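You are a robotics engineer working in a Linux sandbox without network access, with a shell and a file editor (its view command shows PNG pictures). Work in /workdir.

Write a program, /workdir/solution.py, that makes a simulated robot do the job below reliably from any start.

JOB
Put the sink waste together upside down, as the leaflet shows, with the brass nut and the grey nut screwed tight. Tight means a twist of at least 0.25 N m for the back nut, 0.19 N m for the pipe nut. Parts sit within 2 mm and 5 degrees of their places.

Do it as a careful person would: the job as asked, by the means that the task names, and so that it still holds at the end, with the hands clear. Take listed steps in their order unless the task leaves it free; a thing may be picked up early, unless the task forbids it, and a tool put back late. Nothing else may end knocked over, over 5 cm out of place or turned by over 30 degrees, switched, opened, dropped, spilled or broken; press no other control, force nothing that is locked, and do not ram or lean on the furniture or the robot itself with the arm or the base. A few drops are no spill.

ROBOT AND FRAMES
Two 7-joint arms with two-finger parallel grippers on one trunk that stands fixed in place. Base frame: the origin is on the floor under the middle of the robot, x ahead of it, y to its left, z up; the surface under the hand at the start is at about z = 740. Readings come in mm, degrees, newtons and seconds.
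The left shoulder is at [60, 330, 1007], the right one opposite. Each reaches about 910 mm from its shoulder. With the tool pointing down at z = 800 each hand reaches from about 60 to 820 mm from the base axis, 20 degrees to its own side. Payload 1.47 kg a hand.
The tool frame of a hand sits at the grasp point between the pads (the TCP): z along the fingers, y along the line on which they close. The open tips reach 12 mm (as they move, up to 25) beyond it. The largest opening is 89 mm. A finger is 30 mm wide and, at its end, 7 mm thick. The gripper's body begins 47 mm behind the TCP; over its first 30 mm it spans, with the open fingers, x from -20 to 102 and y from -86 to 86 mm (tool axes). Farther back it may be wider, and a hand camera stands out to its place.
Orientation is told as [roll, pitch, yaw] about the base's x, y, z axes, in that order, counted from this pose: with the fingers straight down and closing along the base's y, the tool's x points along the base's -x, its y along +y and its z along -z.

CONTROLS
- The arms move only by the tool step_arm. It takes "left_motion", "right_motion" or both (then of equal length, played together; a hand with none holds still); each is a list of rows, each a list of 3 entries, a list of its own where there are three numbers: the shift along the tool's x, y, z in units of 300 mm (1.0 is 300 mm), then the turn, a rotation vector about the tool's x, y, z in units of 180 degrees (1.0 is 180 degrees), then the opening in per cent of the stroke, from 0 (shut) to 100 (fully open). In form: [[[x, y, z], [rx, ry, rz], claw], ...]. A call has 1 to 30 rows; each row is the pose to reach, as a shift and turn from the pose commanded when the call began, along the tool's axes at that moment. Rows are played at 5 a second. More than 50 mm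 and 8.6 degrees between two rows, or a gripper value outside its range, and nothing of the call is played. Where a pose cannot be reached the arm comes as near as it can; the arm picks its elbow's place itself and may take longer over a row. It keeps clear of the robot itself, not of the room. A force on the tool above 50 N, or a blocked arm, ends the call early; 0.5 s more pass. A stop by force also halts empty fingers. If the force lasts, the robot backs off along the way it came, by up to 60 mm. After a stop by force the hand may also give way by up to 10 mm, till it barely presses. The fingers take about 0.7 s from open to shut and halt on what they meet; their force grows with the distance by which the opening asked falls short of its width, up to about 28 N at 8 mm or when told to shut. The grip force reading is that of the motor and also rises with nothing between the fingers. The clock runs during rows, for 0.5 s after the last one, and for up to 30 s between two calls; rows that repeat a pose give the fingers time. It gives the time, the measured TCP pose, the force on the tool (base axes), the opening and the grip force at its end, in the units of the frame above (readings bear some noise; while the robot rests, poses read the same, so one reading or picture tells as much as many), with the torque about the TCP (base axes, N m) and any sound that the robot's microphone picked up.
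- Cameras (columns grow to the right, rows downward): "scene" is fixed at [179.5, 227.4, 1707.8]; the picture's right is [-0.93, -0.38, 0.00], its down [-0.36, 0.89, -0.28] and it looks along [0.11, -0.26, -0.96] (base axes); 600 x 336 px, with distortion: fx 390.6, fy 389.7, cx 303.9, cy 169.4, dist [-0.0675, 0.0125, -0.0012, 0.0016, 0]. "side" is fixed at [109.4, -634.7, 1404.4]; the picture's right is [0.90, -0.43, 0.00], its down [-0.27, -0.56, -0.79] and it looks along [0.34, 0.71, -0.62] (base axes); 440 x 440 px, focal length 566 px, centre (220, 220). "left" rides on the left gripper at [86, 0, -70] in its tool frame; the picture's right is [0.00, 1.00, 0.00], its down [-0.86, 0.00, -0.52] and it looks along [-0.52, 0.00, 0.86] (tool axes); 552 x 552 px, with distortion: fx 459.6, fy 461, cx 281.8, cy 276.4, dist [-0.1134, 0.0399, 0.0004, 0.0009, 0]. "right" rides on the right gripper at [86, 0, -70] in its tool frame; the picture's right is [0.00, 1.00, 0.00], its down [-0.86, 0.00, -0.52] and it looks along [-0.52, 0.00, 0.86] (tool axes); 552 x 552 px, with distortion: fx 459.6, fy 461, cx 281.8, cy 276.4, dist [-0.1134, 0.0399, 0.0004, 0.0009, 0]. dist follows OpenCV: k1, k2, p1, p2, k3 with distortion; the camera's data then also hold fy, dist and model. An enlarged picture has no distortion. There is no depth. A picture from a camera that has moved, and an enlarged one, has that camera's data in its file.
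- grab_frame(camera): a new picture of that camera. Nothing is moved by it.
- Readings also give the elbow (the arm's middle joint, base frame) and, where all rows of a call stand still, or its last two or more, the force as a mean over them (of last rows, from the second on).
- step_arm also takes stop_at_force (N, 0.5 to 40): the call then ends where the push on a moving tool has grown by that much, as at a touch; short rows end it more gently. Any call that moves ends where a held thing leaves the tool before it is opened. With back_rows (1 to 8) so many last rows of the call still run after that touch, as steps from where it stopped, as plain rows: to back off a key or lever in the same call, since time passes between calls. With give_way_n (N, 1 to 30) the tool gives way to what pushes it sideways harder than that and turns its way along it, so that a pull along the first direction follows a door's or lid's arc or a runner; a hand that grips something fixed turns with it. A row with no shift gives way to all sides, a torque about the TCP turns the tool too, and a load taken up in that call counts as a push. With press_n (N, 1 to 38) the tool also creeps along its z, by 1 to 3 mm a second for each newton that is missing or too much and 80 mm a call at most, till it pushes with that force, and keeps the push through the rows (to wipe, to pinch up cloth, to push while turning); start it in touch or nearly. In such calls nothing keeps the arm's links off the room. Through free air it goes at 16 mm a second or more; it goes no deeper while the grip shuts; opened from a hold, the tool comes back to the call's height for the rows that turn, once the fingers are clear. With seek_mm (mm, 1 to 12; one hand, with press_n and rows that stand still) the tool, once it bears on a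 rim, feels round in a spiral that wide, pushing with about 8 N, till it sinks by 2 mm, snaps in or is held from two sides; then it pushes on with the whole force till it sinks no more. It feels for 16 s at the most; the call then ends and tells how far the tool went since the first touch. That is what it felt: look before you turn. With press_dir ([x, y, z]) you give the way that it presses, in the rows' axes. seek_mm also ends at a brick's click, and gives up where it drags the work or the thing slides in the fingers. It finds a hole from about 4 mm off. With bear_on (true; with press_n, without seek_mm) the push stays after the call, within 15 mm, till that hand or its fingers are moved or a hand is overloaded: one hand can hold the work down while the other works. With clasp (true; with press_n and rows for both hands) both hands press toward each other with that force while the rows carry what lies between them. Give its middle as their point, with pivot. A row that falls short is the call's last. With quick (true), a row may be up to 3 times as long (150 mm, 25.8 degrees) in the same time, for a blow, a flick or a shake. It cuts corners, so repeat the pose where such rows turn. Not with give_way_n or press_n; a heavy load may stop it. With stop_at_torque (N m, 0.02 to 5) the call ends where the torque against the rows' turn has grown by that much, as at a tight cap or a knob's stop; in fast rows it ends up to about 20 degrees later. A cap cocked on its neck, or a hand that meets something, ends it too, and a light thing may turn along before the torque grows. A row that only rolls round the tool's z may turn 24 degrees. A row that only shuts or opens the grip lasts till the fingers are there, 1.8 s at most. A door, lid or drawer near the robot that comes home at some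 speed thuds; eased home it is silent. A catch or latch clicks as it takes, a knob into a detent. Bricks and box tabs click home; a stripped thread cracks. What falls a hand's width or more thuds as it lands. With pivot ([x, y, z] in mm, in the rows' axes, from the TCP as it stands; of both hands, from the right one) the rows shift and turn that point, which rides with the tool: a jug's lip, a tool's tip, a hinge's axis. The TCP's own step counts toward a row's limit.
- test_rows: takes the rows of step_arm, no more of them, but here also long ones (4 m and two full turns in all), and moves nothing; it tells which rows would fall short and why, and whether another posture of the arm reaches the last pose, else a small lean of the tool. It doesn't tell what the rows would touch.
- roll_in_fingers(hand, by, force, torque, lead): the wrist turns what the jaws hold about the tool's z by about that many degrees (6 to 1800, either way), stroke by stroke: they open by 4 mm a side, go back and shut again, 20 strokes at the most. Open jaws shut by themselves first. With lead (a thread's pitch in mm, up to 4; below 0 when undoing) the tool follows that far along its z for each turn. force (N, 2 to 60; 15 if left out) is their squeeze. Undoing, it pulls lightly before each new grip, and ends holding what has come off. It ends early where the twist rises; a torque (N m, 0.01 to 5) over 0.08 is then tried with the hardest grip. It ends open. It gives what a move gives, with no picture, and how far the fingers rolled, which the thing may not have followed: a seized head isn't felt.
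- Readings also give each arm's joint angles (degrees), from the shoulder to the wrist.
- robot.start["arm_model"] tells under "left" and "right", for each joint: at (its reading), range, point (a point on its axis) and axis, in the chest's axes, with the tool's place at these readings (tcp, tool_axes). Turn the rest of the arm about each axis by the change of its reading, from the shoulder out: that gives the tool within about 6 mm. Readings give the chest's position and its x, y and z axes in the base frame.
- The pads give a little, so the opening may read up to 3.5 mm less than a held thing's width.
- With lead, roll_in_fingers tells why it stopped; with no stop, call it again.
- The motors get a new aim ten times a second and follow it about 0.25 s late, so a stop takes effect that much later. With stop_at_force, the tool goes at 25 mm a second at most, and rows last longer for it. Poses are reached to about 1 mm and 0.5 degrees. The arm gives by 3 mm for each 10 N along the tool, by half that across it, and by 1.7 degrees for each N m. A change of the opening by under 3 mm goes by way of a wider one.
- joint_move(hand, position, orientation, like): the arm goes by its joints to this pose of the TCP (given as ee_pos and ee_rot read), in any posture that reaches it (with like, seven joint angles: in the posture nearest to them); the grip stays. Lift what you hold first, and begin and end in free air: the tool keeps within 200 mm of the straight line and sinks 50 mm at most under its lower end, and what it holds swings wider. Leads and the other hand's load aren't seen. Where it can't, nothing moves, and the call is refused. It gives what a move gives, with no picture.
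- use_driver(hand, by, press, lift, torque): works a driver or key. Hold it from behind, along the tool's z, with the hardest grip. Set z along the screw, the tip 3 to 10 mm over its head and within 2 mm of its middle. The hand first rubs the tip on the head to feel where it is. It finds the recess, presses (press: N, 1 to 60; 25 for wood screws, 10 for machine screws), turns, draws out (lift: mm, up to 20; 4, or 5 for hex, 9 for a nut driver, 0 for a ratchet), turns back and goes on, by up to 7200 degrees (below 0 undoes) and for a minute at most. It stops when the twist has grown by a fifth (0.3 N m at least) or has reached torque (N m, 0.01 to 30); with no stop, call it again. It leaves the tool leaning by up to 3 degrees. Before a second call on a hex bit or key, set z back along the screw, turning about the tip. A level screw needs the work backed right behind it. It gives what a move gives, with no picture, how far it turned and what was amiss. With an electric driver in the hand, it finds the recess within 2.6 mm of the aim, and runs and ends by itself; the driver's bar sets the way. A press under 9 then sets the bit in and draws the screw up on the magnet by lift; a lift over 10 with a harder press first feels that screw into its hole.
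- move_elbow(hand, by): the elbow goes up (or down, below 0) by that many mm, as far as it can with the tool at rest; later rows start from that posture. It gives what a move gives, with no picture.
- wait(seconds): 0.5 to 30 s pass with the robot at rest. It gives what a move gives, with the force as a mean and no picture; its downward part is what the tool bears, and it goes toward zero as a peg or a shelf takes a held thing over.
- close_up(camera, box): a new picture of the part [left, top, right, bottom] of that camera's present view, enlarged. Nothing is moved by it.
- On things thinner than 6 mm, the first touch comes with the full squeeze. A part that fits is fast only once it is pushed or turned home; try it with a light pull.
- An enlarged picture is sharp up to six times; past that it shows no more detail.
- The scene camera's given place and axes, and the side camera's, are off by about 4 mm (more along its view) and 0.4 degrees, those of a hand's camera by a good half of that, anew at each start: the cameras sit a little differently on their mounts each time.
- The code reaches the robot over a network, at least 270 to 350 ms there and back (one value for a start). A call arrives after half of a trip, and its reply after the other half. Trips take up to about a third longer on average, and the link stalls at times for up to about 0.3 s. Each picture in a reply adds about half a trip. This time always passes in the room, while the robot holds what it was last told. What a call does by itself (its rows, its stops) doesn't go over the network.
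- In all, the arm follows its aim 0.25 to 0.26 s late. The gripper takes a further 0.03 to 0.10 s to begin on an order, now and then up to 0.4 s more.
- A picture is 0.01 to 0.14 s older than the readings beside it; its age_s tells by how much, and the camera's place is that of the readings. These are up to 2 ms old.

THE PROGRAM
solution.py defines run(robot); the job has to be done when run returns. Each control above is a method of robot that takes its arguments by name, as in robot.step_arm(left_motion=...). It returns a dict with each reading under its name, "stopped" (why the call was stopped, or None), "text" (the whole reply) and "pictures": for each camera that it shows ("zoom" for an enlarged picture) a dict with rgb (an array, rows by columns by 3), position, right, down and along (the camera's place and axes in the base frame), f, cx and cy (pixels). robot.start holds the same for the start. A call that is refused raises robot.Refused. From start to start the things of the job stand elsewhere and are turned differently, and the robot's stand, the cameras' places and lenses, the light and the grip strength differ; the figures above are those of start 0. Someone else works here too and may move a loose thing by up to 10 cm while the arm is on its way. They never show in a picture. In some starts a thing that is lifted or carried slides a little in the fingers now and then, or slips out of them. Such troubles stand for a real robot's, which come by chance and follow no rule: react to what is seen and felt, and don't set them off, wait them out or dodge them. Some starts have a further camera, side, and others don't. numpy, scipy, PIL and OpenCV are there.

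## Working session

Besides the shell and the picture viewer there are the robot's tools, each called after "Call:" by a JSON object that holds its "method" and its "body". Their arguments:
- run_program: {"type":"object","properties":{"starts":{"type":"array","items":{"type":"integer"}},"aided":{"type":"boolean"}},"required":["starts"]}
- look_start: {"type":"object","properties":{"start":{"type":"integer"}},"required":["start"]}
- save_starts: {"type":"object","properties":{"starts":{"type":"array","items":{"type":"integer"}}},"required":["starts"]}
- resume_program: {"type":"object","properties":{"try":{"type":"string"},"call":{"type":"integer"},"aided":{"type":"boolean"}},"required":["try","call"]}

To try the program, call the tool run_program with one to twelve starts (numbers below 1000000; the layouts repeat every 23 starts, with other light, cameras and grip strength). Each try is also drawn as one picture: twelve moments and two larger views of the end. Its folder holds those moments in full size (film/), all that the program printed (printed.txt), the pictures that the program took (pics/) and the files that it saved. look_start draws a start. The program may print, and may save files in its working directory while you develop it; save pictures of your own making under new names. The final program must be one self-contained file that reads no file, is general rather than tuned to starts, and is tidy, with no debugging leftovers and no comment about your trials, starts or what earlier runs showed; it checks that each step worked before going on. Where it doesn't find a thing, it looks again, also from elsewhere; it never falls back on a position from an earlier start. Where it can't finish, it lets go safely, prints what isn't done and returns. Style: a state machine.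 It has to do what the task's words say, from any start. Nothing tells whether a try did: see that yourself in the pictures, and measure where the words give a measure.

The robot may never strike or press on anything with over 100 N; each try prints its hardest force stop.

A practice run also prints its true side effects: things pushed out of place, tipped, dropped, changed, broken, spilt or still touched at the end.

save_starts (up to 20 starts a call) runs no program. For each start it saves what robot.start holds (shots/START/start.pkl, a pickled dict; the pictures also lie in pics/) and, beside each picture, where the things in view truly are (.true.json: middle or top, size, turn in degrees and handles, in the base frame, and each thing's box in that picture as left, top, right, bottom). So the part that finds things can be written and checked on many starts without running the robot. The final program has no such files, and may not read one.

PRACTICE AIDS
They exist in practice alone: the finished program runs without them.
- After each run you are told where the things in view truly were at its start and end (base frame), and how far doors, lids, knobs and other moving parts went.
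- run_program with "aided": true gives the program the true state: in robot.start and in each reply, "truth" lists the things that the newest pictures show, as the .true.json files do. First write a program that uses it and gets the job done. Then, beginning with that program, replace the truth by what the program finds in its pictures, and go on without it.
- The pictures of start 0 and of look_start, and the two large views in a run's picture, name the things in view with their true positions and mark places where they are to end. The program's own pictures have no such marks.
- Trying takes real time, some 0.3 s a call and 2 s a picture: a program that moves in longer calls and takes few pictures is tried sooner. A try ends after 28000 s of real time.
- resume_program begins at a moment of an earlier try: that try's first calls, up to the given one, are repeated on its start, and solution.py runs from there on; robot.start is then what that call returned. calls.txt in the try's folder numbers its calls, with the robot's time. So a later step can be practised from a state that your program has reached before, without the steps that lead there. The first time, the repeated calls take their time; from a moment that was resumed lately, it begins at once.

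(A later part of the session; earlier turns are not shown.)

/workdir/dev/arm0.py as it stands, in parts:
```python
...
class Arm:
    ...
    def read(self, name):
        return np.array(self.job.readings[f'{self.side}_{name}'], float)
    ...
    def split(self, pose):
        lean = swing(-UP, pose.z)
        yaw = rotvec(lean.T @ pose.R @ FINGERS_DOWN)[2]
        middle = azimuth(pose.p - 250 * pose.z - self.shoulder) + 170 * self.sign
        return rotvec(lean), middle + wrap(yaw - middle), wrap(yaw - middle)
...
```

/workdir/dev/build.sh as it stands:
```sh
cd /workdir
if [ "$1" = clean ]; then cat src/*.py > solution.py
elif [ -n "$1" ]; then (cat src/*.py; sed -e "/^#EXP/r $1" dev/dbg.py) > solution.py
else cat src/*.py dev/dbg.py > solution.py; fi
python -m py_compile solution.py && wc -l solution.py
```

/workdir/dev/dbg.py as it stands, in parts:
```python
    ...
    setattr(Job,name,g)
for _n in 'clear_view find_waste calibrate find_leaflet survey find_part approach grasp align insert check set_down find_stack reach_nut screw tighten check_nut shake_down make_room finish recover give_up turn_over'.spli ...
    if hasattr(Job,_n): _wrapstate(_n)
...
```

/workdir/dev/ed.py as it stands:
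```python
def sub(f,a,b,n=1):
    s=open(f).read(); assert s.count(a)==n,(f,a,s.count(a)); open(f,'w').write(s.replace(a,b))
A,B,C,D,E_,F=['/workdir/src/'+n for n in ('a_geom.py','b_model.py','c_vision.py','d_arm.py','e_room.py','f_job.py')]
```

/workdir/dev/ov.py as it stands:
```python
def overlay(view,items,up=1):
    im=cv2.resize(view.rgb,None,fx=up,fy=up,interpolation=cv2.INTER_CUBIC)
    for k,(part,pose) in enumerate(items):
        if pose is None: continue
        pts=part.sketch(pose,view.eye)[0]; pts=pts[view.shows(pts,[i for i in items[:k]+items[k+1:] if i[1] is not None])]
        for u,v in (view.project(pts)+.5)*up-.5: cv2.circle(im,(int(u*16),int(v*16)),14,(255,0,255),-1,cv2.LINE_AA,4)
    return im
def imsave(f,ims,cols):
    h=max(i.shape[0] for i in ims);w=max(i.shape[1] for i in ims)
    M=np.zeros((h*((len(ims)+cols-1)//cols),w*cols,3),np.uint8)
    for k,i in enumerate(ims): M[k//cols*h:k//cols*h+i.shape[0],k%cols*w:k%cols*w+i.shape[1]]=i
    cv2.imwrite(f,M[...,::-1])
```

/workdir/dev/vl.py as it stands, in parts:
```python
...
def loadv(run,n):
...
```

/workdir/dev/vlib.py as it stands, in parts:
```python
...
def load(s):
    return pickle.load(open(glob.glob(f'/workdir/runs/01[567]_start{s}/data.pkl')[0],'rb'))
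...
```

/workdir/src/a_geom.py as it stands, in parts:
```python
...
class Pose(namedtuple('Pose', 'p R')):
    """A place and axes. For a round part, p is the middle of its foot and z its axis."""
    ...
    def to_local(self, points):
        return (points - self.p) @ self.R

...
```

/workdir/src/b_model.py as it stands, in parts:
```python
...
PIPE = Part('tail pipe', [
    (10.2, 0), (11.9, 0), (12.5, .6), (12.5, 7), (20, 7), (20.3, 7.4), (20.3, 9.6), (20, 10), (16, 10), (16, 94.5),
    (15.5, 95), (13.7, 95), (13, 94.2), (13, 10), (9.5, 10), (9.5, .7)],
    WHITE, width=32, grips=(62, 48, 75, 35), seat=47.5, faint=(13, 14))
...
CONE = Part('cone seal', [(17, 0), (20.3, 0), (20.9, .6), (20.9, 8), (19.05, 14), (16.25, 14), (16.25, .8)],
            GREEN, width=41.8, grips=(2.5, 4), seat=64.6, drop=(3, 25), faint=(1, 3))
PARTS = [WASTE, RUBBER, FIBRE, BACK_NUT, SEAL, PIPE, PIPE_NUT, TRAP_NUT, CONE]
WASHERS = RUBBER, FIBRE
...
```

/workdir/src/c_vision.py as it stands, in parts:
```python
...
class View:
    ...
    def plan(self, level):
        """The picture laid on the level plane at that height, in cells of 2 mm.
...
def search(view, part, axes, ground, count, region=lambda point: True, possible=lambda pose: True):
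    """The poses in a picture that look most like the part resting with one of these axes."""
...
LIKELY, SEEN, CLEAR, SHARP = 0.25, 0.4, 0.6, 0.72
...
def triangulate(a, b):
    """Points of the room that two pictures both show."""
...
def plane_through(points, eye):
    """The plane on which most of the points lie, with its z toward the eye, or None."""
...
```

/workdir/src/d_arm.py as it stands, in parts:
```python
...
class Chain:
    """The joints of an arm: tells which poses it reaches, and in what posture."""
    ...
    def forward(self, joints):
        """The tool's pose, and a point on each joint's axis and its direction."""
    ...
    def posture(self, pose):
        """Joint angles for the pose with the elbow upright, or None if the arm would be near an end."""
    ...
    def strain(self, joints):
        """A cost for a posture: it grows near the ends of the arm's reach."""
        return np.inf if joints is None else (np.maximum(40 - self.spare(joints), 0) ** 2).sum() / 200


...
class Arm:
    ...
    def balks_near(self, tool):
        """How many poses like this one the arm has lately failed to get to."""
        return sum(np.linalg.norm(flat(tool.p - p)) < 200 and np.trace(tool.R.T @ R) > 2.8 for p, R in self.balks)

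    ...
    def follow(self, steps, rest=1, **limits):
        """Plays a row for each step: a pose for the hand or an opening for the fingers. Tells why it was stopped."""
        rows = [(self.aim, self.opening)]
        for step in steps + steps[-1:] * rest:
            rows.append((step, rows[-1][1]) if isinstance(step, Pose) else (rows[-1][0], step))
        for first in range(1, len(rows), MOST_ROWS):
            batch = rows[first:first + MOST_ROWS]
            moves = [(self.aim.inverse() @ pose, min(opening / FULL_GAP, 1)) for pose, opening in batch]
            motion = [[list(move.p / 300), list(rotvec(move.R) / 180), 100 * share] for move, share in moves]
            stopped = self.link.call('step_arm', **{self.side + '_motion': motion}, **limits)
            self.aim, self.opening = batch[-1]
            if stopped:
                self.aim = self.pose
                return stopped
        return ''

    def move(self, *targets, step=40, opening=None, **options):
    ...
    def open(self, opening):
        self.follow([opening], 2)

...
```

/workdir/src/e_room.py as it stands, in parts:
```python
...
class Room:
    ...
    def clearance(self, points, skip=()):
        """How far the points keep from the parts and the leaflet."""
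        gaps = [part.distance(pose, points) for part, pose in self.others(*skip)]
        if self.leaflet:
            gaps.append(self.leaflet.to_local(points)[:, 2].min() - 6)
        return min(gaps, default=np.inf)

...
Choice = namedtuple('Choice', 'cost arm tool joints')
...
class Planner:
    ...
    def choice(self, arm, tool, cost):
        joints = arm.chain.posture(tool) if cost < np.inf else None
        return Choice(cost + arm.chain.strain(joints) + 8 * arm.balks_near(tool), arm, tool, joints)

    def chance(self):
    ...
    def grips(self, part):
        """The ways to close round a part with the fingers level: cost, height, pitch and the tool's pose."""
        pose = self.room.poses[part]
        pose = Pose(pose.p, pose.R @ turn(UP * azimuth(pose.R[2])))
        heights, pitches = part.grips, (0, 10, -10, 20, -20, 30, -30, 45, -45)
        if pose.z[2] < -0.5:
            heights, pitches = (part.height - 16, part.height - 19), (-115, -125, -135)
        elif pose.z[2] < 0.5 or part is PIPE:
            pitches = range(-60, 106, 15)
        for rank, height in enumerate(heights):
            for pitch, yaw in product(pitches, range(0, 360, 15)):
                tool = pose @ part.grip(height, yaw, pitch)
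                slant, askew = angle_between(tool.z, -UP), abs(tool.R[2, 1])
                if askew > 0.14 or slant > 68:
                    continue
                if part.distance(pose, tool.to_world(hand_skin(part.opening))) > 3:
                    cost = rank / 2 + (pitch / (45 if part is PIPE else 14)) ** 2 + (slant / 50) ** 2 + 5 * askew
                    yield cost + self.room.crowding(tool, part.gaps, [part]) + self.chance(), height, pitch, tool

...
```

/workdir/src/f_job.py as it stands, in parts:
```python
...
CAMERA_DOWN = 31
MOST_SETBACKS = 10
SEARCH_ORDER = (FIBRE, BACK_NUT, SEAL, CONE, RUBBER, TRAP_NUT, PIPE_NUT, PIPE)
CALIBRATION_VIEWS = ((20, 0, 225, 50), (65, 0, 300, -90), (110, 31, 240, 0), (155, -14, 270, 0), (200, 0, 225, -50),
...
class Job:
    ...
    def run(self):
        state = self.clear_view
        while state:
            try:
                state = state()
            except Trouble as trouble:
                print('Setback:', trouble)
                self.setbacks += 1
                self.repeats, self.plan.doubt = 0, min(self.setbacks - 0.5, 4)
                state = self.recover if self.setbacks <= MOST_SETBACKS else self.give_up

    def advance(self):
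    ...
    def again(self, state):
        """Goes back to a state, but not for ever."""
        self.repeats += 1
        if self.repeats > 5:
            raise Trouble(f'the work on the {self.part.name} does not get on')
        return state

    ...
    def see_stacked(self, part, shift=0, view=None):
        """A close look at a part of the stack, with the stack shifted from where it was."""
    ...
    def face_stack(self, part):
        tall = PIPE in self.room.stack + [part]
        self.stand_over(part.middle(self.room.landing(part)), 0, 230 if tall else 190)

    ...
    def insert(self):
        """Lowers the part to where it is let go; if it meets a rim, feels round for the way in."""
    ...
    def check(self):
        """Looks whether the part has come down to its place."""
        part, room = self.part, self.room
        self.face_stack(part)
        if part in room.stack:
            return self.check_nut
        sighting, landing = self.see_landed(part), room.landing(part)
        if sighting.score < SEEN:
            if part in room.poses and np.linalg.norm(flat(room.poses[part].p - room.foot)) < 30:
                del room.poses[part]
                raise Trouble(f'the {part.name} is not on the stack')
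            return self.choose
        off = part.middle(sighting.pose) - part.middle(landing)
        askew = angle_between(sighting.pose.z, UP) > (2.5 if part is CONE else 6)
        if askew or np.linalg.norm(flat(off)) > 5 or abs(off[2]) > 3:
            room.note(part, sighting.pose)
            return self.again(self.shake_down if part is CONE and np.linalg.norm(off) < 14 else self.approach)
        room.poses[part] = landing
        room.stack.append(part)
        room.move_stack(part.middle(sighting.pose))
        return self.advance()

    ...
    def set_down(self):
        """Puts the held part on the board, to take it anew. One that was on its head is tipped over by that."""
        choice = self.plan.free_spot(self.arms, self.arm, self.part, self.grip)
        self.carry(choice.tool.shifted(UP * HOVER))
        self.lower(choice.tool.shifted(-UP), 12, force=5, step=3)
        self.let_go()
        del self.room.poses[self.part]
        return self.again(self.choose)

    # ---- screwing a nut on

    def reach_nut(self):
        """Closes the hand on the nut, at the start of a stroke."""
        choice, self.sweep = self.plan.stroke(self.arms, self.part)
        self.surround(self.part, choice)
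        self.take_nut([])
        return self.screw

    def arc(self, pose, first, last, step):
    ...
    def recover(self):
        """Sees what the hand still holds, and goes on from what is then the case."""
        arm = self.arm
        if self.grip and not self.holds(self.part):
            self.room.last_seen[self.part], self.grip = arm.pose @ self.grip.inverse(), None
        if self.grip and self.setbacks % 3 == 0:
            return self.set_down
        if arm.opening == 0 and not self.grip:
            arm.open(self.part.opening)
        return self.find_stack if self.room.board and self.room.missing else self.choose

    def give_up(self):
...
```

```bash
cd /workdir && cat dev/vl.py; grep -n "STATE find_leaflet" -B3 -A8 runs/036_start140/printed.txt | cut -c1-150; grep "forearm leant" runs/036_start140/printed.txt | head -3 | cut -c1-260; grep -c "leant" runs/03[3-6]*/printed.txt | grep -v ":0"
```

```text
import glob,pickle,time,sys
exec(''.join(open(f).read() for f in sorted(glob.glob('/workdir/src/[a-f]_*.py'))))
exec(open('/workdir/dev/ov.py').read())
np.set_printoptions(precision=1,suppress=True,linewidth=200)
BYNAME={p.name:p for p in PARTS}
def loadv(run,n):
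    d=pickle.load(open(f'/workdir/runs/{run}/v{n:03d}.pkl','rb')); v=View.__new__(View)
    v.rgb=cv2.imdecode(d['rgb'],1); v.tones=np.sqrt(v.rgb.astype(np.float32)+4)*16
    v.camera=Pose(*d['camera']); v.hand=Pose(*d['hand']); v.fingers=d['fingers']; v.focal=d['focal']; v.centre=d['centre']; v.distortion=d['distortion']; v.plans={}
    v.truth=d['truth']; v.fits=[]
    try:
        f=open(f'/workdir/runs/{run}/v{n:03d}.fit','rb')
        while True: v.fits.append(pickle.load(f))
    except Exception: pass
    return v
def true_pose(v,part): return part.centred(np.array(v.truth[part.name]['centre'],float),UP)
41-      l step_8 t64.8 [329.5, 90.8, 956.5] [-0.1, -0.1, -114.8] F [0.7, -0.3, -0.1] T [0.03, -0.01, 0.0] g 88.9 0.0 q [47, -20, -5, 139, -1, 61, 108
42-    SEE v14 sink waste 0.80 [380.5  -8.6 773. ] tilt 0.0 err [0.5 1.4 2. ] tilt 0
43-    MOUNT 6 [-0.8 -0.5  2. ] [-0.9 -0.1  3.8] [379.3  -9.8 771.1] miss 0.11
44:STATE find_leaflet None t64.8 cpu10
45-      l joint0 t71.0 [369.6, -65.2, 960.3] [0.0, -22.1, 15.1] F [0.2, 0.0, -0.1] T [0.02, -0.02, 0.01] g 88.9 0.0 q [58, 2, 2, 118, -26, 56, -90]  
46-      l step_5 t73.4 [367.2, 48.4, 960.5] [-0.1, -22.1, 15.2] F [-0.4, 0.0, -1.2] T [0.01, 0.03, 0.02] g 88.9 0.0 q [53, -15, -1, 138, -26, 51, -97
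47-      l step_3 t74.9 [369.9, 44.6, 960.4] [-0.1, -22.1, 15.2] F [0.05, -0.14, 0.04] T [-0.02, -0.02, 0.0] g 88.9 0.3 q [53, -14, -1, 137, -26, 51, 
48-STATE survey None t74.9 cpu11
49-      l joint0 t78.2 [327.5, 191.6, 973.5] [0.0, 31.1, 59.9] F [0.1, 0.1, -0.7] T [0.02, -0.01, -0.01] g 88.9 0.0 q [7, -25, -1, 142, 28, 78, -123]
50-    SEE v18 fibre washer 0.84 [334.3 175.  758.6] tilt 2.0 err [-0.7 -0.   0.6] tilt 0
51-    SEE v19 back nut 0.78 [424.3  87.  756.2] tilt 2.0 err [-0.7  0.   1.2] tilt 0
52-    SEE v20 rubber washer 0.83 [429.3 175.1 758.7] tilt 0.3 err [-0.7  0.1  0.7] tilt 0
      l step_4 t1138.5 [354.0, -217.7, 802.9] [-1.8, 64.8, 51.7] F [-0.5, -0.2, -0.3] T [0.01, 0.0, 0.01] g 68.9 0.1 q [40, 44, 3, 97, 77, 64, -138]  ['the left forearm leant on something, up to 20 N'] 
      l step_8 t1140.2 [356.3, -218.9, 806.5] [-3.6, 65.6, 49.6] F [0.7, -0.4, 0.2] T [-0.02, 0.06, -0.03] g 68.9 0.1 q [40, 44, 4, 97, 77, 64, -138] STOP5 the arm was blocked (forearm on something outside) ['the left forearm leant on something, up to 58 N', '
      l step_8 t1142.8 [355.8, -217.6, 968.1] [-2.9, 65.6, 50.3] F [-0.15, 0.25, 0.54] T [0.02, 0.01, 0.01] g 68.9 0.0 q [38, 26, 5, 99, 71, 69, -122]  ['the left forearm leant on something, up to 14 N', 'hardest press of base, trunk or arm so far: 57 N'] 
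runs/036_start140/printed.txt:26
```

```bash
cd /workdir && sed -n 60,135p runs/036_start140/printed.txt | grep -v "0.00 None" | sed 's/ q \[[^]]*\]//' | cut -c1-190
```

```text
    SEE v28 collar seal 0.84 [270.2 -95.2 752.9] tilt 20.9 err [-0.8 -0.2  0.9] tilt 21
    SEE v29 trap nut 0.78 [ 359.2 -146.7  760.8] tilt 0.2 err [0.2 1.3 2.8] tilt 0
      l step_6 t125.2 [328.0, 21.7, 974.6] [-0.1, 31.2, 60.1] F [0.4, 0.0, -0.5] T [0.02, -0.01, 0.0] g 88.9 0.1   
      l step_7 t129.3 [325.4, -149.5, 973.4] [0.0, 31.2, 60.2] F [0.5, 0.3, 0.7] T [-0.02, -0.02, 0.01] g 88.9 0.1   
    SEE v32 cone seal 0.92 [ 237.1 -210.7  747.8] tilt 1.1 err [-0.9 -0.7  0.8] tilt 0
      l step_6 t133.9 [450.8, -143.4, 974.4] [0.2, 30.9, 90.2] F [-1.0, 0.3, 0.2] T [-0.01, -0.01, -0.01] g 88.9 0.1   
STATE approach rubber washer t133.9 cpu51
      l step_16 t143.6 [430.3, 174.9, 861.1] [0.2, -0.2, 90.1] F [-0.2, -0.1, 0.2] T [-0.01, -0.03, 0.0] g 84.1 0.0   
      l step_4 t147.2 [429.5, 175.8, 797.1] [0.2, -0.2, 90.1] F [0.0, 0.0, 0.1] T [0.0, 0.01, -0.01] g 84.1 0.1   _force=10.00
    SEE v34 rubber washer 0.85 [429.1 175.1 758.7] tilt 0.2 err [-0.9  0.1  0.7] tilt 0
STATE grasp rubber washer t147.2 cpu53
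      l step_4 t149.6 [428.9, 174.8, 782.3] [-0.3, 0.3, 90.1] F [-0.3, 0.3, -0.8] T [0.0, -0.03, 0.0] g 84.1 0.1   
      l step_4 t151.3 [429.3, 174.1, 776.9] [0.2, -0.2, 89.6] F [-0.9, 0.1, -0.6] T [0.02, -0.01, -0.01] g 84.1 0.2   _force=6.00
      l step_3 t153.4 [429.4, 174.1, 777.1] [0.2, -0.2, 89.7] F [-0.13, 0.07, 0.13] T [0.03, 0.02, 0.01] g 68.1 28.0   
STATE align rubber washer t153.4 cpu53
      l step_16 t158.0 [378.8, -24.6, 834.3] [0.2, -0.2, 89.6] F [0.8, 0.1, -0.4] T [-0.03, 0.01, -0.02] g 68.1 28.2   
    SEE v35 rubber washer 0.83 [377.6 -23.6 816.4] tilt 0.1 err [-0.4  0.4  0.4] tilt 0
    SEE v35 sink waste 0.77 [379.1 -10.2 771.3] tilt 0.0 err [-0.9 -0.2  0.3] tilt 0
STATE insert rubber washer t158.0 cpu54
      l step_5 t160.7 [381.7, -11.7, 817.1] [0.2, -0.2, 89.7] F [0.5, -0.5, 0.7] T [0.03, 0.01, -0.03] g 68.1 27.6   
      l step_19 t165.3 [380.0, -11.3, 775.3] [0.2, -0.2, 89.7] F [-0.1, 0.7, 0.0] T [0.0, -0.01, -0.01] g 68.1 28.3   _force=7.00
      l step_3 t167.0 [379.9, -11.3, 775.3] [0.2, -0.2, 89.6] F [0.14, -0.05, 0.12] T [0.01, -0.03, 0.01] g 83.9 0.1   
STATE check rubber washer t167.0 cpu54
      l step_8 t169.9 [380.4, -22.7, 845.4] [0.0, -0.1, 90.0] F [0.08, -0.29, 0.28] T [-0.02, -0.03, 0.0] g 88.8 0.0   
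    SEE v36 rubber washer 0.83 [379.3  -9.8 753.9] tilt 0.6 err [-0.7  0.2  0.9] tilt 0
STATE approach fibre washer t169.9 cpu55
      l step_5 t174.9 [378.0, -23.2, 910.6] [0.0, 0.0, 90.0] F [-0.19, 0.3, 0.15] T [0.01, -0.03, 0.04] g 88.8 0.1   
      l joint0 t177.5 [299.8, 520.5, 1080.2] [-0.1, 0.0, -179.9] F [0.4, -1.0, -0.1] T [-0.01, 0.02, -0.03] g 88.8 0.1   
      r joint0 t181.2 [334.5, 174.7, 911.3] [0.0, 0.0, -90.2] F [1.1, 0.5, 0.2] T [0.01, -0.03, -0.02] g 88.8 0.1   
      r step_5 t184.0 [334.8, 175.5, 861.3] [0.1, 0.0, -90.2] F [-0.3, 0.6, -0.3] T [-0.02, 0.01, -0.02] g 84.1 0.1   
      r step_4 t187.7 [332.9, 174.9, 797.1] [0.0, -0.1, -90.2] F [-0.4, 0.1, -0.3] T [0.02, 0.0, 0.04] g 84.1 0.0   _force=10.00
    SEE v37 fibre washer 0.78 [335.1 174.9 758.6] tilt 0.4 err [ 0.1 -0.1  0.6] tilt 0
STATE grasp fibre washer t187.7 cpu58
      r step_4 t190.1 [337.5, 175.4, 782.2] [0.0, -0.1, -89.7] F [-0.2, 0.4, 0.7] T [-0.01, 0.01, 0.0] g 84.1 0.0   
      r step_4 t191.7 [333.0, 175.0, 776.8] [0.0, 0.0, -90.2] F [0.1, 0.2, 1.2] T [0.0, -0.04, 0.01] g 84.1 0.1   _force=6.00
      r step_3 t193.9 [332.9, 178.3, 784.5] [0.3, 0.2, -90.0] F [-1.37, -0.14, 7.19] T [-0.09, 0.06, -0.03] g 0.1 21.7   
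Setback: the fingers did not close on the fibre washer
STATE recover fibre washer t193.9 cpu58
      r step_3 t196.4 [332.8, 178.1, 784.3] [0.2, 0.2, -90.0] F [0.06, -0.16, -0.13] T [-0.01, 0.02, 0.02] g 83.5 0.0   
STATE find_stack fibre washer t196.4 cpu58
      r step_18 t201.3 [402.7, -40.7, 972.9] [0.0, 31.0, -60.0] F [0.11, -0.36, 0.21] T [0.0, 0.02, 0.01] g 88.5 0.1   
    SEE v39 sink waste 0.71 [379.4 -10.3 772.4] tilt 0.0 err [-0.6 -0.3  1.4] tilt 0
STATE check fibre washer t201.3 cpu58
      r step_12 t206.4 [368.2, -10.2, 859.8] [0.0, 0.3, -0.1] F [-1.5, 0.3, -0.7] T [0.02, -0.01, 0.01] g 88.5 0.1   
      r step_2 t207.8 [368.2, -10.4, 851.1] [-0.1, 0.3, -0.1] F [-0.3, 0.3, 0.1] T [-0.01, -0.01, 0.02] g 88.5 0.1   _force=10.00
STATE approach fibre washer t207.8 cpu59
      r step_5 t212.6 [369.0, -11.0, 912.5] [0.1, 0.1, -0.1] F [-0.13, -0.1, 0.07] T [0.02, -0.02, -0.01] g 88.5 0.0   
      r joint0 t215.7 [335.6, 175.5, 911.2] [-0.1, 0.0, -89.8] F [0.2, -0.5, 0.6] T [0.01, -0.02, 0.0] g 88.5 0.0   
      r step_5 t217.8 [334.7, 175.1, 862.0] [-0.2, 0.0, -90.2] F [-0.4, -0.3, 0.1] T [-0.02, -0.03, 0.01] g 83.6 0.1   
      r step_4 t221.5 [333.4, 174.9, 796.9] [-0.2, 0.0, -90.2] F [-0.1, 0.0, 0.6] T [-0.01, -0.03, 0.01] g 83.6 0.1   _force=10.00
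    SEE v41 fibre washer 0.21 [337.6 178.7 761.7] tilt 16.5 err [-9.4 -0.3  3.7] tilt 1
    SEE v43 fibre washer 0.78 [346.8 179.4 758.7] tilt 0.4 err [-0.2  0.4  0.7] tilt 1
STATE approach fibre washer t221.5 cpu66
      r step_4 t230.7 [346.4, 178.8, 801.6] [-0.2, 0.0, -90.2] F [1.1, -0.1, 0.1] T [-0.02, -0.02, -0.01] g 83.6 0.1   
      r step_2 t232.1 [346.2, 178.8, 795.1] [-0.2, 0.0, -90.2] F [-0.3, 0.2, -0.6] T [-0.01, 0.02, -0.03] g 83.6 0.1   _force=10.00
    SEE v44 fibre washer 0.78 [346.7 179.2 758.7] tilt 0.4 err [-0.3  0.2  0.7] tilt 1
STATE grasp fibre washer t232.1 cpu68
      r step_4 t234.5 [347.1, 179.7, 782.0] [0.3, 0.0, -89.7] F [-0.2, -0.2, 0.3] T [0.04, 0.01, 0.02] g 83.6 0.1   
      r step_4 t236.1 [346.3, 179.2, 776.8] [-0.2, 0.0, -90.2] F [0.6, -0.7, 1.0] T [0.04, 0.01, -0.01] g 83.6 0.1   _force=6.00
      r step_3 t238.0 [344.9, 180.8, 781.0] [0.0, 0.2, -90.2] F [-0.15, -0.52, 1.42] T [-0.06, 0.05, -0.03] g 13.0 28.1 STOP3 the held thing left the tool  
Setback: the fingers did not close on the fibre washer
STATE recover fibre washer t238.0 cpu68
      r step_3 t240.4 [345.0, 181.2, 780.6] [0.0, 0.1, -90.3] F [-0.12, -0.05, 0.45] T [0.01, 0.03, 0.02] g 83.7 0.0   
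STATE find_stack fibre washer t240.4 cpu68
      r step_7 t242.9 [345.4, 179.4, 909.6] [0.0, 0.1, -90.3] F [-0.03, -0.23, 0.34] T [-0.02, 0.03, 0.02] g 83.7 0.0   
      r joint0 t245.1 [387.8, -45.9, 974.0] [0.1, 31.0, -89.9] F [0.2, 0.0, -0.4] T [0.02, 0.06, 0.01] g 83.7 0.1   
      r step_4 t246.9 [387.7, -45.4, 973.9] [0.0, 30.9, -90.0] F [0.08, 0.01, -0.01] T [0.0, -0.04, -0.03] g 89.0 0.1   
    SEE v46 sink waste 0.26 [377.5 -11.2 766.6] tilt 0.0 err [-10.5  -2.2  -4.4] tilt 0
    SEE v46 sink waste 0.26 [377.2 -11.4 771.1] tilt 0.0 err [-10.8  -2.4   0.1] tilt 0
    SEE v46 sink waste 0.70 [387.5  -8.7 772.1] tilt 0.0 err [-0.5  0.3  1.1] tilt 0
STATE check fibre washer t246.9 cpu69
      r step_9 t251.5 [381.6, 1.9, 858.6] [0.1, 0.0, -60.1] F [-0.3, -0.2, 0.8] T [0.01, -0.02, -0.02] g 89.0 0.0   
      r step_2 t252.9 [380.9, 2.0, 849.4] [0.1, 0.0, -60.1] F [-0.4, 0.2, 0.0] T [-0.02, -0.01, -0.02] g 89.0 0.0   _force=10.00
STATE approach fibre washer t252.9 cpu69
```

```bash
cd /workdir && cat > dev/s1.py <<'E'
import re,glob,sys
for f in sorted(glob.glob('runs/03[3-6]*/printed.txt')):
    L=open(f).read().split('\n'); out=[]
    for i,l in enumerate(L):
        if l.startswith('STATE grasp') and 'washer' in l:
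            j=i+1
            while j<len(L) and L[j].startswith('      '): j+=1
            m=re.search(r'^\s+(\w) \S+ t\S+ \[([^]]*)\] \[([^]]*)\].* g (\S+)',L[j-1])
            if m:
                p=[float(x) for x in m[2].split(',')]; r=[float(x) for x in m[3].split(',')]
                out.append(f"{l.split()[2][:3]} z{p[2]:.1f} p{r[1]:.0f} y{r[2]:.0f} g{m[4]}")
    print(f[5:17],int(f.split('start')[1].split('/')[0])%23,' | '.join(out))
E
python dev/s1.py
```

```text
033_start100 8 rub z775.5 p-0 y90 g68.0 | fib z772.4 p-10 y135 g68.1
033_start101 9 rub z776.2 p0 y90 g68.1 | fib z776.1 p0 y-90 g67.9
033_start102 10 rub z775.8 p0 y90 g68.0 | fib z772.6 p0 y-135 g67.9
033_start103 11 rub z775.8 p0 y90 g67.8 | fib z775.6 p0 y-90 g67.8
033_start104 12 rub z772.1 p-10 y135 g68.1 | fib z772.9 p-10 y135 g68.1
033_start105 13 rub z776.2 p-0 y90 g68.0 | fib z772.7 p-0 y-135 g67.9
033_start106 14 rub z771.5 p-10 y135 g68.0 | fib z771.7 p-10 y135 g68.0
033_start107 15 rub z775.3 p-0 y90 g68.2 | fib z775.7 p0 y-90 g68.1
033_start96/ 4 
033_start97/ 5 rub z775.6 p-0 y90 g67.8 | fib z775.3 p-0 y-90 g68.1
033_start98/ 6 rub z776.7 p-0 y-90 g67.9 | fib z776.1 p-0 y-90 g68.0
033_start99/ 7 rub z776.0 p0 y90 g68.1 | fib z772.5 p0 y-135 g67.8
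034_start108 16 rub z775.7 p0 y90 g68.0 | fib z777.0 p-0 y-90 g68.0
034_start109 17 rub z772.6 p-10 y135 g67.8 | rub z781.6 p-18 y-150 g68.1 | fib z771.5 p0 y-135 g68.3
034_start110 18 rub z776.2 p-0 y90 g68.0 | fib z775.6 p-0 y90 g67.9
034_start111 19 rub z773.0 p-10 y135 g68.0 | fib z772.5 p-10 y135 g68.0
034_start112 20 rub z775.5 p0 y90 g68.2 | fib z775.4 p0 y90 g68.3
034_start113 21 rub z775.5 p-0 y90 g68.0 | fib z771.2 p-10 y135 g68.1
034_start114 22 rub z777.1 p0 y90 g68.2 | fib z776.9 p0 y-90 g68.1
034_start115 0 rub z776.9 p0 y90 g68.0 | fib z777.1 p0 y-90 g68.0 | fib z773.6 p-21 y91 g68.1
034_start116 1 rub z775.6 p-0 y90 g67.9 | fib z775.4 p0 y90 g68.0
034_start117 2 rub z776.5 p0 y90 g68.0 | fib z773.2 p10 y-45 g68.1
034_start118 3 rub z775.2 p0 y90 g67.9 | fib z775.2 p0 y90 g68.0
034_start119 4 rub z776.4 p0 y90 g68.1 | fib z776.2 p0 y-90 g68.0
035_start120 5 rub z775.6 p0 y90 g67.9
035_start121 6 rub z771.9 p-10 y135 g67.7
035_start122 7 rub z775.7 p-0 y90 g68.1 | rub z767.4 p0 y105 g67.0 | fib z776.2 p0 y-90 g68.1
035_start123 8 rub z775.7 p0 y90 g68.0
035_start124 9 rub z776.0 p-0 y90 g68.0 | rub z772.4 p-21 y91 g68.0 | fib z776.4 p-0 y-90 g68.0 | fib z769.4 p-2 y-92 g67.8
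035_start125 10 rub z775.9 p-0 y90 g68.2 | fib z776.5 p0 y-90 g68.1 | fib z767.8 p-0 y-75 g67.7
035_start126 11 rub z775.5 p-0 y90 g68.1 | rub z777.6 p11 y120 g67.5 | fib z776.6 p0 y-90 g68.0
035_start127 12 rub z776.0 p-0 y90 g68.1 | rub z775.2 p14 y37 g68.1 | fib z776.3 p-0 y-90 g68.0 | fib z770.0 p-2 y-89 g66.8
035_start128 13 rub z775.5 p0 y90 g67.8 | fib z775.8 p-0 y-90 g68.5 | fib z768.3 p-0 y-45 g67.5
035_start129 14 rub z775.7 p0 y90 g68.1 | rub z776.4 p12 y163 g68.0 | fib z775.5 p0 y-90 g68.1
035_start130 15 rub z775.9 p-0 y90 g67.8 | fib z772.3 p10 y-45 g68.0
035_start137 22 rub z775.5 p0 y90 g68.0 | fib z776.5 p0 y-90 g67.8 | fib z768.4 p0 y-105 g67.8
036_start140 2 rub z777.1 p-0 y90 g68.1 | fib z784.5 p0 y-90 g0.1 | fib z781.0 p0 y-90 g13.0 | fib z772.4 p8 y3 g67.7
036_start141 3 rub z775.6 p0 y90 g68.2 | rub z793.9 p-39 y-44 g67.9 | fib z776.6 p0 y-90 g68.0 | fib z774.8 p2 y-139 g68.1
036_start142 4 rub z776.2 p-0 y90 g67.8 | rub z775.8 p-33 y30 g67.9 | rub z782.6 p-8 y-166 g67.9 | fib z775.8 p0 y-90 g67.8
036_start143 5 rub z776.1 p0 y90 g68.1 | rub z791.9 p46 y-144 g67.7 | fib z772.9 p0 y-135 g67.9 | fib z777.5 p10 y156 g68.1
036_start144 6 rub z775.8 p0 y-90 g68.1 | rub z774.5 p4 y-130 g68.1 | fib z776.2 p-0 y-90 g68.0
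036_start145 7 rub z773.0 p-10 y135 g68.0 | rub z768.4 p0 y-135 g67.9 | fib z784.3 p0 y-90 g0.0 | fib z771.4 p-8 y-178 g67.9
036_start146 8 rub z775.8 p-0 y90 g67.9 | rub z768.2 p0 y90 g67.6 | fib z776.5 p-0 y90 g68.0 | fib z767.4 p0 y120 g67.9
036_start147 9 rub z775.5 p-0 y90 g68.0 | fib z776.0 p0 y-90 g67.8 | fib z786.9 p-46 y-102 g67.7
036_start148 10 rub z776.3 p0 y90 g67.9 | fib z776.1 p-0 y-90 g68.1
036_start149 11 rub z775.5 p0 y90 g67.8 | rub z785.7 p41 y85 g67.8 | fib z776.3 p-0 y-90 g68.2
036_start150 12 rub z776.2 p0 y90 g67.8 | rub z777.0 p3 y39 g67.5 | fib z771.9 p10 y-45 g68.0
036_start151 13 rub z775.6 p0 y90 g68.2 | rub z787.6 p47 y98 g67.2 | fib z773.1 p-0 y-135 g67.8
```

```bash
cd /workdir && for r in 145 147 149; do echo == $r; grep -n "STOP" runs/036_start$r/printed.txt | grep -v "TORQUE\|TOUCH\|it sank" | cut -c1-260; grep -n "EXP\|Setback" runs/036_start$r/printed.txt | head -20; done
```

```text
== 145
137:      r step_3 t286.7 [383.2, 227.1, 784.3] [-0.4, 0.3, -89.8] F [-0.83, -1.0, 5.58] T [-0.03, -0.01, 0.0] g 0.0 17.2 q [57, 45, 2, 80, -1, 53, -29] STOP3 the force on the tool passed its limit at 50 N (the readings are from after the stop)  
1:EXP drops ['pipe nut', 'back nut', 'collar seal', 'rubber washer'] flips ['cone seal', 'trap nut']
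85:EXP DROP rubber washer row 11 of 15 height 69
88:Setback: dropped on purpose
138:Setback: the fingers did not close on the fibre washer
187:EXP DROP back nut row 6 of 12 height 57
190:Setback: dropped on purpose
282:EXP DROP collar seal row 12 of 12 height 62
285:Setback: dropped on purpose
339:EXP DROP pipe nut row 12 of 24 height 31
342:Setback: dropped on purpose
382:Setback: the pipe nut sticks on its way down
470:EXP FLIP trap nut left [ 510.5 -160.5  776.1] [ 9.  -1.1 -4.2] [  58.5   44.4    0.   102.1 -108.4   48.3  144.7]
== 147
142:      r step_26 t286.3 [456.6, 84.5, 821.9] [-0.4, -50.9, 128.1] F [-0.3, 0.1, -0.3] T [-0.02, 0.02, -0.02] g 0.0 20.1 q [15, 38, 16, 98, 46, 61, 52] STOP26 the held thing left the tool  
518:      l step_23 t1125.3 [378.5, -83.8, 853.8] [0.5, 0.1, -110.4] F [-0.1, -0.1, 1.1] T [0.02, 0.01, 0.0] g 0.3 22.4 q [55, 17, -2, 114, 0, 47, 121] STOP16 the held thing left the tool  
1:EXP drops ['tail pipe', 'fibre washer', 'collar seal', 'pipe nut'] flips ['back nut', 'cone seal', 'trap nut']
95:EXP DROP fibre washer row 15 of 15 height 64
98:Setback: dropped on purpose
131:EXP FLIP back nut right [286.5 -38.9 775.4] [ 5.6 -7.1 -4.2] [ 78.6  35.4   0.  117.8 -43.9  83.5 159.8]
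143:Setback: the right hand was stopped on its way
252:EXP DROP collar seal row 11 of 12 height 63
255:Setback: dropped on purpose
324:EXP DROP tail pipe row 9 of 12 height 69
327:Setback: dropped on purpose
380:EXP DROP pipe nut row 13 of 21 height 54
383:Setback: dropped on purpose
519:Setback: the left hand was stopped on its way
== 149
144:      l step_28 t292.6 [458.7, 109.9, 820.5] [21.2, 48.0, 71.2] F [0.5, -3.1, 1.2] T [0.18, -0.06, -0.11] g 0.1 20.8 q [9, 32, 1, 105, 39, 81, -128] STOP9 the held thing left the tool  
210:      l step_11 t467.6 [433.0, 37.9, 783.6] [0.0, 0.0, -127.9] F [-0.6, 0.3, 1.1] T [0.1, 0.08, 0.0] g 61.7 28.3 q [30, 18, 7, 127, -4, 34, 93] STOP9 the force on the tool passed its limit at 50 N (the readings are from after the stop)  torque=0.50
1:EXP drops ['cone seal', 'collar seal', 'rubber washer', 'trap nut'] flips ['back nut', 'pipe nut']
75:EXP DROP rubber washer row 12 of 15 height 64
78:Setback: dropped on purpose
133:EXP FLIP back nut left [477.7 145.8 772.2] [-3.4 -8.4 -4.2] [  -1.2   39.2    0.   112.    58.3   78.5 -153.2]
145:Setback: the left hand was stopped on its way
235:EXP DROP collar seal row 9 of 12 height 64
238:Setback: dropped on purpose
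396:EXP DROP trap nut row 20 of 20 height 160
399:Setback: dropped on purpose
426:Setback: the trap nut is not to be seen
455:Setback: the trap nut is not to be seen
490:Setback: the trap nut is not to be seen
523:Setback: the trap nut is not to be seen
551:Setback: the trap nut is not to be seen
582:Setback: the trap nut is not to be seen
615:Setback: the trap nut is not to be seen
```

```bash
cd /workdir && cat > dev/s2.py <<'E'
exec(open('/workdir/dev/vl.py').read())
a,b=loadv('036_start140',15),loadv('036_start140',16)
pts=triangulate(a,b); foot=np.array([379.3,-9.8,748])
pts=pts[(pts[:,2]>770)&(np.linalg.norm(pts-foot,axis=1)>120)]
pl=plane_through(pts,a.eye); print(pl.p,pl.z*100)
on=pts[np.abs(pl.to_local(pts)[:,2])<2]; print(on.min(0),on.max(0))
st=pickle.load(open('shots/2/start.pkl','rb'))
chest=Pose(np.array(st['chest position']),np.array(st['chest axes']).T)
ch=Chain(st['arm_model']['left'],chest)
t,P,A=ch.forward(np.array([40,44,3,97,77,64,-138.])); print(t.p); print(np.c_[P,pl.to_local(P)[:,2]])
E
python dev/s2.py
```

```text
[640.1  32.2 860.6] [-85.  -15.9  50.3]
[ 572.2 -120.8  774.5] [691.1 157.1 946.5]
[ 373.2 -210.9  807.3]
[[  59.8  330.1 1006.9  519.3]
 [  59.8  330.1 1006.9  519.3]
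 [ 215.8  199.4 1217.7  513.4]
 [ 242.9  173.1 1181.3  476.3]
 [ 442.3  -17.9  964.3  228.2]
 [ 442.3  -17.9  964.3  228.2]
 [ 449.6  -99.9  872.5  189. ]]
```

```bash
cd /workdir && cp -r src src_v8 && cat dev/ed.py && python - <<'E'
import sys; sys.path.insert(0,'dev')
from ed import *
sub(B,"GREEN, width=41.8, grips=(2.5, 4),","GREEN, width=41.8, grips=(2.5, 4, 6.5),")
sub(F,"""            return self.again(self.shake_down if part is CONE and np.linalg.norm(off) < 14 else self.approach)
""","""            wedged = part is CONE and np.linalg.norm(off) < (18 if self.repeats < 3 else 13)
            return self.again(self.shake_down if wedged else self.approach)
""")
sub(E_,"""                    cost = rank / 2 + (pitch / (45 if part is PIPE else 14)) ** 2 + (slant / 50) ** 2 + 5 * askew
                    yield cost + self.room.crowding""","""                    cost = rank / (1 if part in WASHERS else 2) + (pitch / (45 if part is PIPE else 14)) ** 2
                    cost += (slant / 50) ** 2 + 5 * askew
                    yield cost + self.room.crowding""")
sub(E_,"""        joints = arm.chain.posture(tool) if cost < np.inf else None
        return Choice(cost + arm.chain.strain(joints) + 8 * arm.balks_near(tool), arm, tool, joints)
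""","""        \"\"\"Adds what the pose costs that arm: strain, a wrist joint near things, and late failures.\"\"\"
        joints = arm.chain.posture(tool) if cost < np.inf else None
        if joints is not None:
            cost += max(100 - self.room.clearance(arm.chain.forward(joints)[1][5:6]), 0) / 4
        return Choice(cost + arm.chain.strain(joints) + 8 * arm.balks_near(tool), arm, tool, joints)
""")
sub(D,"""            if stopped:
                self.aim = self.pose
                return stopped
""","""            if stopped:
                self.aim = self.pose
                self.balks += [self.aim] * ('blocked' in stopped)
                return stopped
""")
sub(F,"""        del self.room.poses[self.part]
        return self.again(self.choose)
""","""        del self.room.poses[self.part]
        return self.again(self.check_top if self.setbacks else self.choose)

    def check_top(self):
        \"\"\"Looks whether the part on top of the stack, if nothing holds it as yet, has been knocked off.\"\"\"
        room, top = self.room, self.room.stack[-1]
        if top not in (room.marker, *self.tight):
            self.face_stack(top)
            if self.see_stacked(top).score < SEEN < self.see_stacked(room.marker).score:
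                del room.poses[room.stack.pop()]
        return self.choose
""")
sub(F,"""        return self.find_stack if self.room.board and self.room.missing else self.choose
""","""        if not (self.room.board and self.room.missing):
            return self.choose
        return self.find_stack if self.setbacks % 4 else self.check_top
""")
sub(F,"MOST_SETBACKS = 10\n","MOST_SETBACKS, MOST_SETBACKS_IN_ALL = 10, 40\n")
sub(F,"""        state = self.clear_view
        while state:""","""        state, in_all = self.clear_view, 0
        while state:""")
sub(F,"""                self.setbacks += 1
                self.repeats, self.plan.doubt = 0, min(self.setbacks - 0.5, 4)
                state = self.recover if self.setbacks <= MOST_SETBACKS else self.give_up
""","""                self.setbacks, in_all = self.setbacks + 1, in_all + 1
                self.repeats, self.plan.doubt = 0, min(self.setbacks - 0.5, 4)
                hopeful = self.setbacks <= MOST_SETBACKS and in_all <= MOST_SETBACKS_IN_ALL
                state = self.recover if hopeful else self.give_up
""")
E
sed -i 's/shake_down make_room/shake_down make_room check_top/' dev/dbg.py dev/mock.py; grep -n "make_room" dev/mock.py dev/dbg.py | cut -c1-200; sh dev/build.sh; python dev/lint.py | head; cat dev/lay.py
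```

```text
def sub(f,a,b,n=1):
    s=open(f).read(); assert s.count(a)==n,(f,a,s.count(a)); open(f,'w').write(s.replace(a,b))
A,B,C,D,E_,F=['/workdir/src/'+n for n in ('a_geom.py','b_model.py','c_vision.py','d_arm.py','e_room.py','f_job.py')]
dev/mock.py:170:for n in 'find_waste calibrate find_leaflet survey find_part approach grasp align insert check set_down find_stack reach_nut screw tighten shake_down make_room check_top check_nut fini
dev/dbg.py:49:for _n in 'clear_view find_waste calibrate find_leaflet survey find_part approach grasp align insert check set_down find_stack reach_nut screw tighten check_nut shake_down make_room chec
1896 solution.py
UNDEFINED self in top
UNDEFINED pose in top
unused globals ['run']
unknown attributes ['R', '_replace', 'p', 'pitch', 'score']
unused attributes ['__getattr__', '__init__', '__matmul__', 'g', 'way']
long lines [1839, 1849, 1855, 1865, 1866, 1874, 1876]
import json,glob,numpy as np
def things(s):
    th={}
    for f in glob.glob('shots/*/pics/*.true.json'):
        if int(f.split('/')[1])%23==s%23:
            for t in json.load(open(f))['things']: th[t['name']]=t
    return th
P=['rubber washer','fibre washer','back nut','collar seal','tail pipe','pipe nut','trap nut','cone seal']
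if __name__=='__main__':
  for s in range(23):
    th=things(s); w=np.array(th['sink waste']['centre'])
    lf=th.get('leaflet',{'centre':w,'yaw':-90})
    out=f"{s:2d} W{w[:2].astype(int)} L{(np.array(lf['centre'])-w)[:2].astype(int)}y{lf['yaw']+90:.0f} "
    for n in P[2:]:
        if n in th:
            t=th[n]; d=np.array(t['centre'])-w
            out+=f"|{n[:4]} {d[0]:4.0f},{d[1]:4.0f}"+(f" t{t['tilt']:.0f}" if t.get('tilt',0)>2 else '')
        else: out+=f"|{n[:4]} ?"
    print(out)
  print(json.dumps(things(2)['leaflet'])); print(json.dumps(things(2)['tail pipe'])); print(things(2).keys())
```

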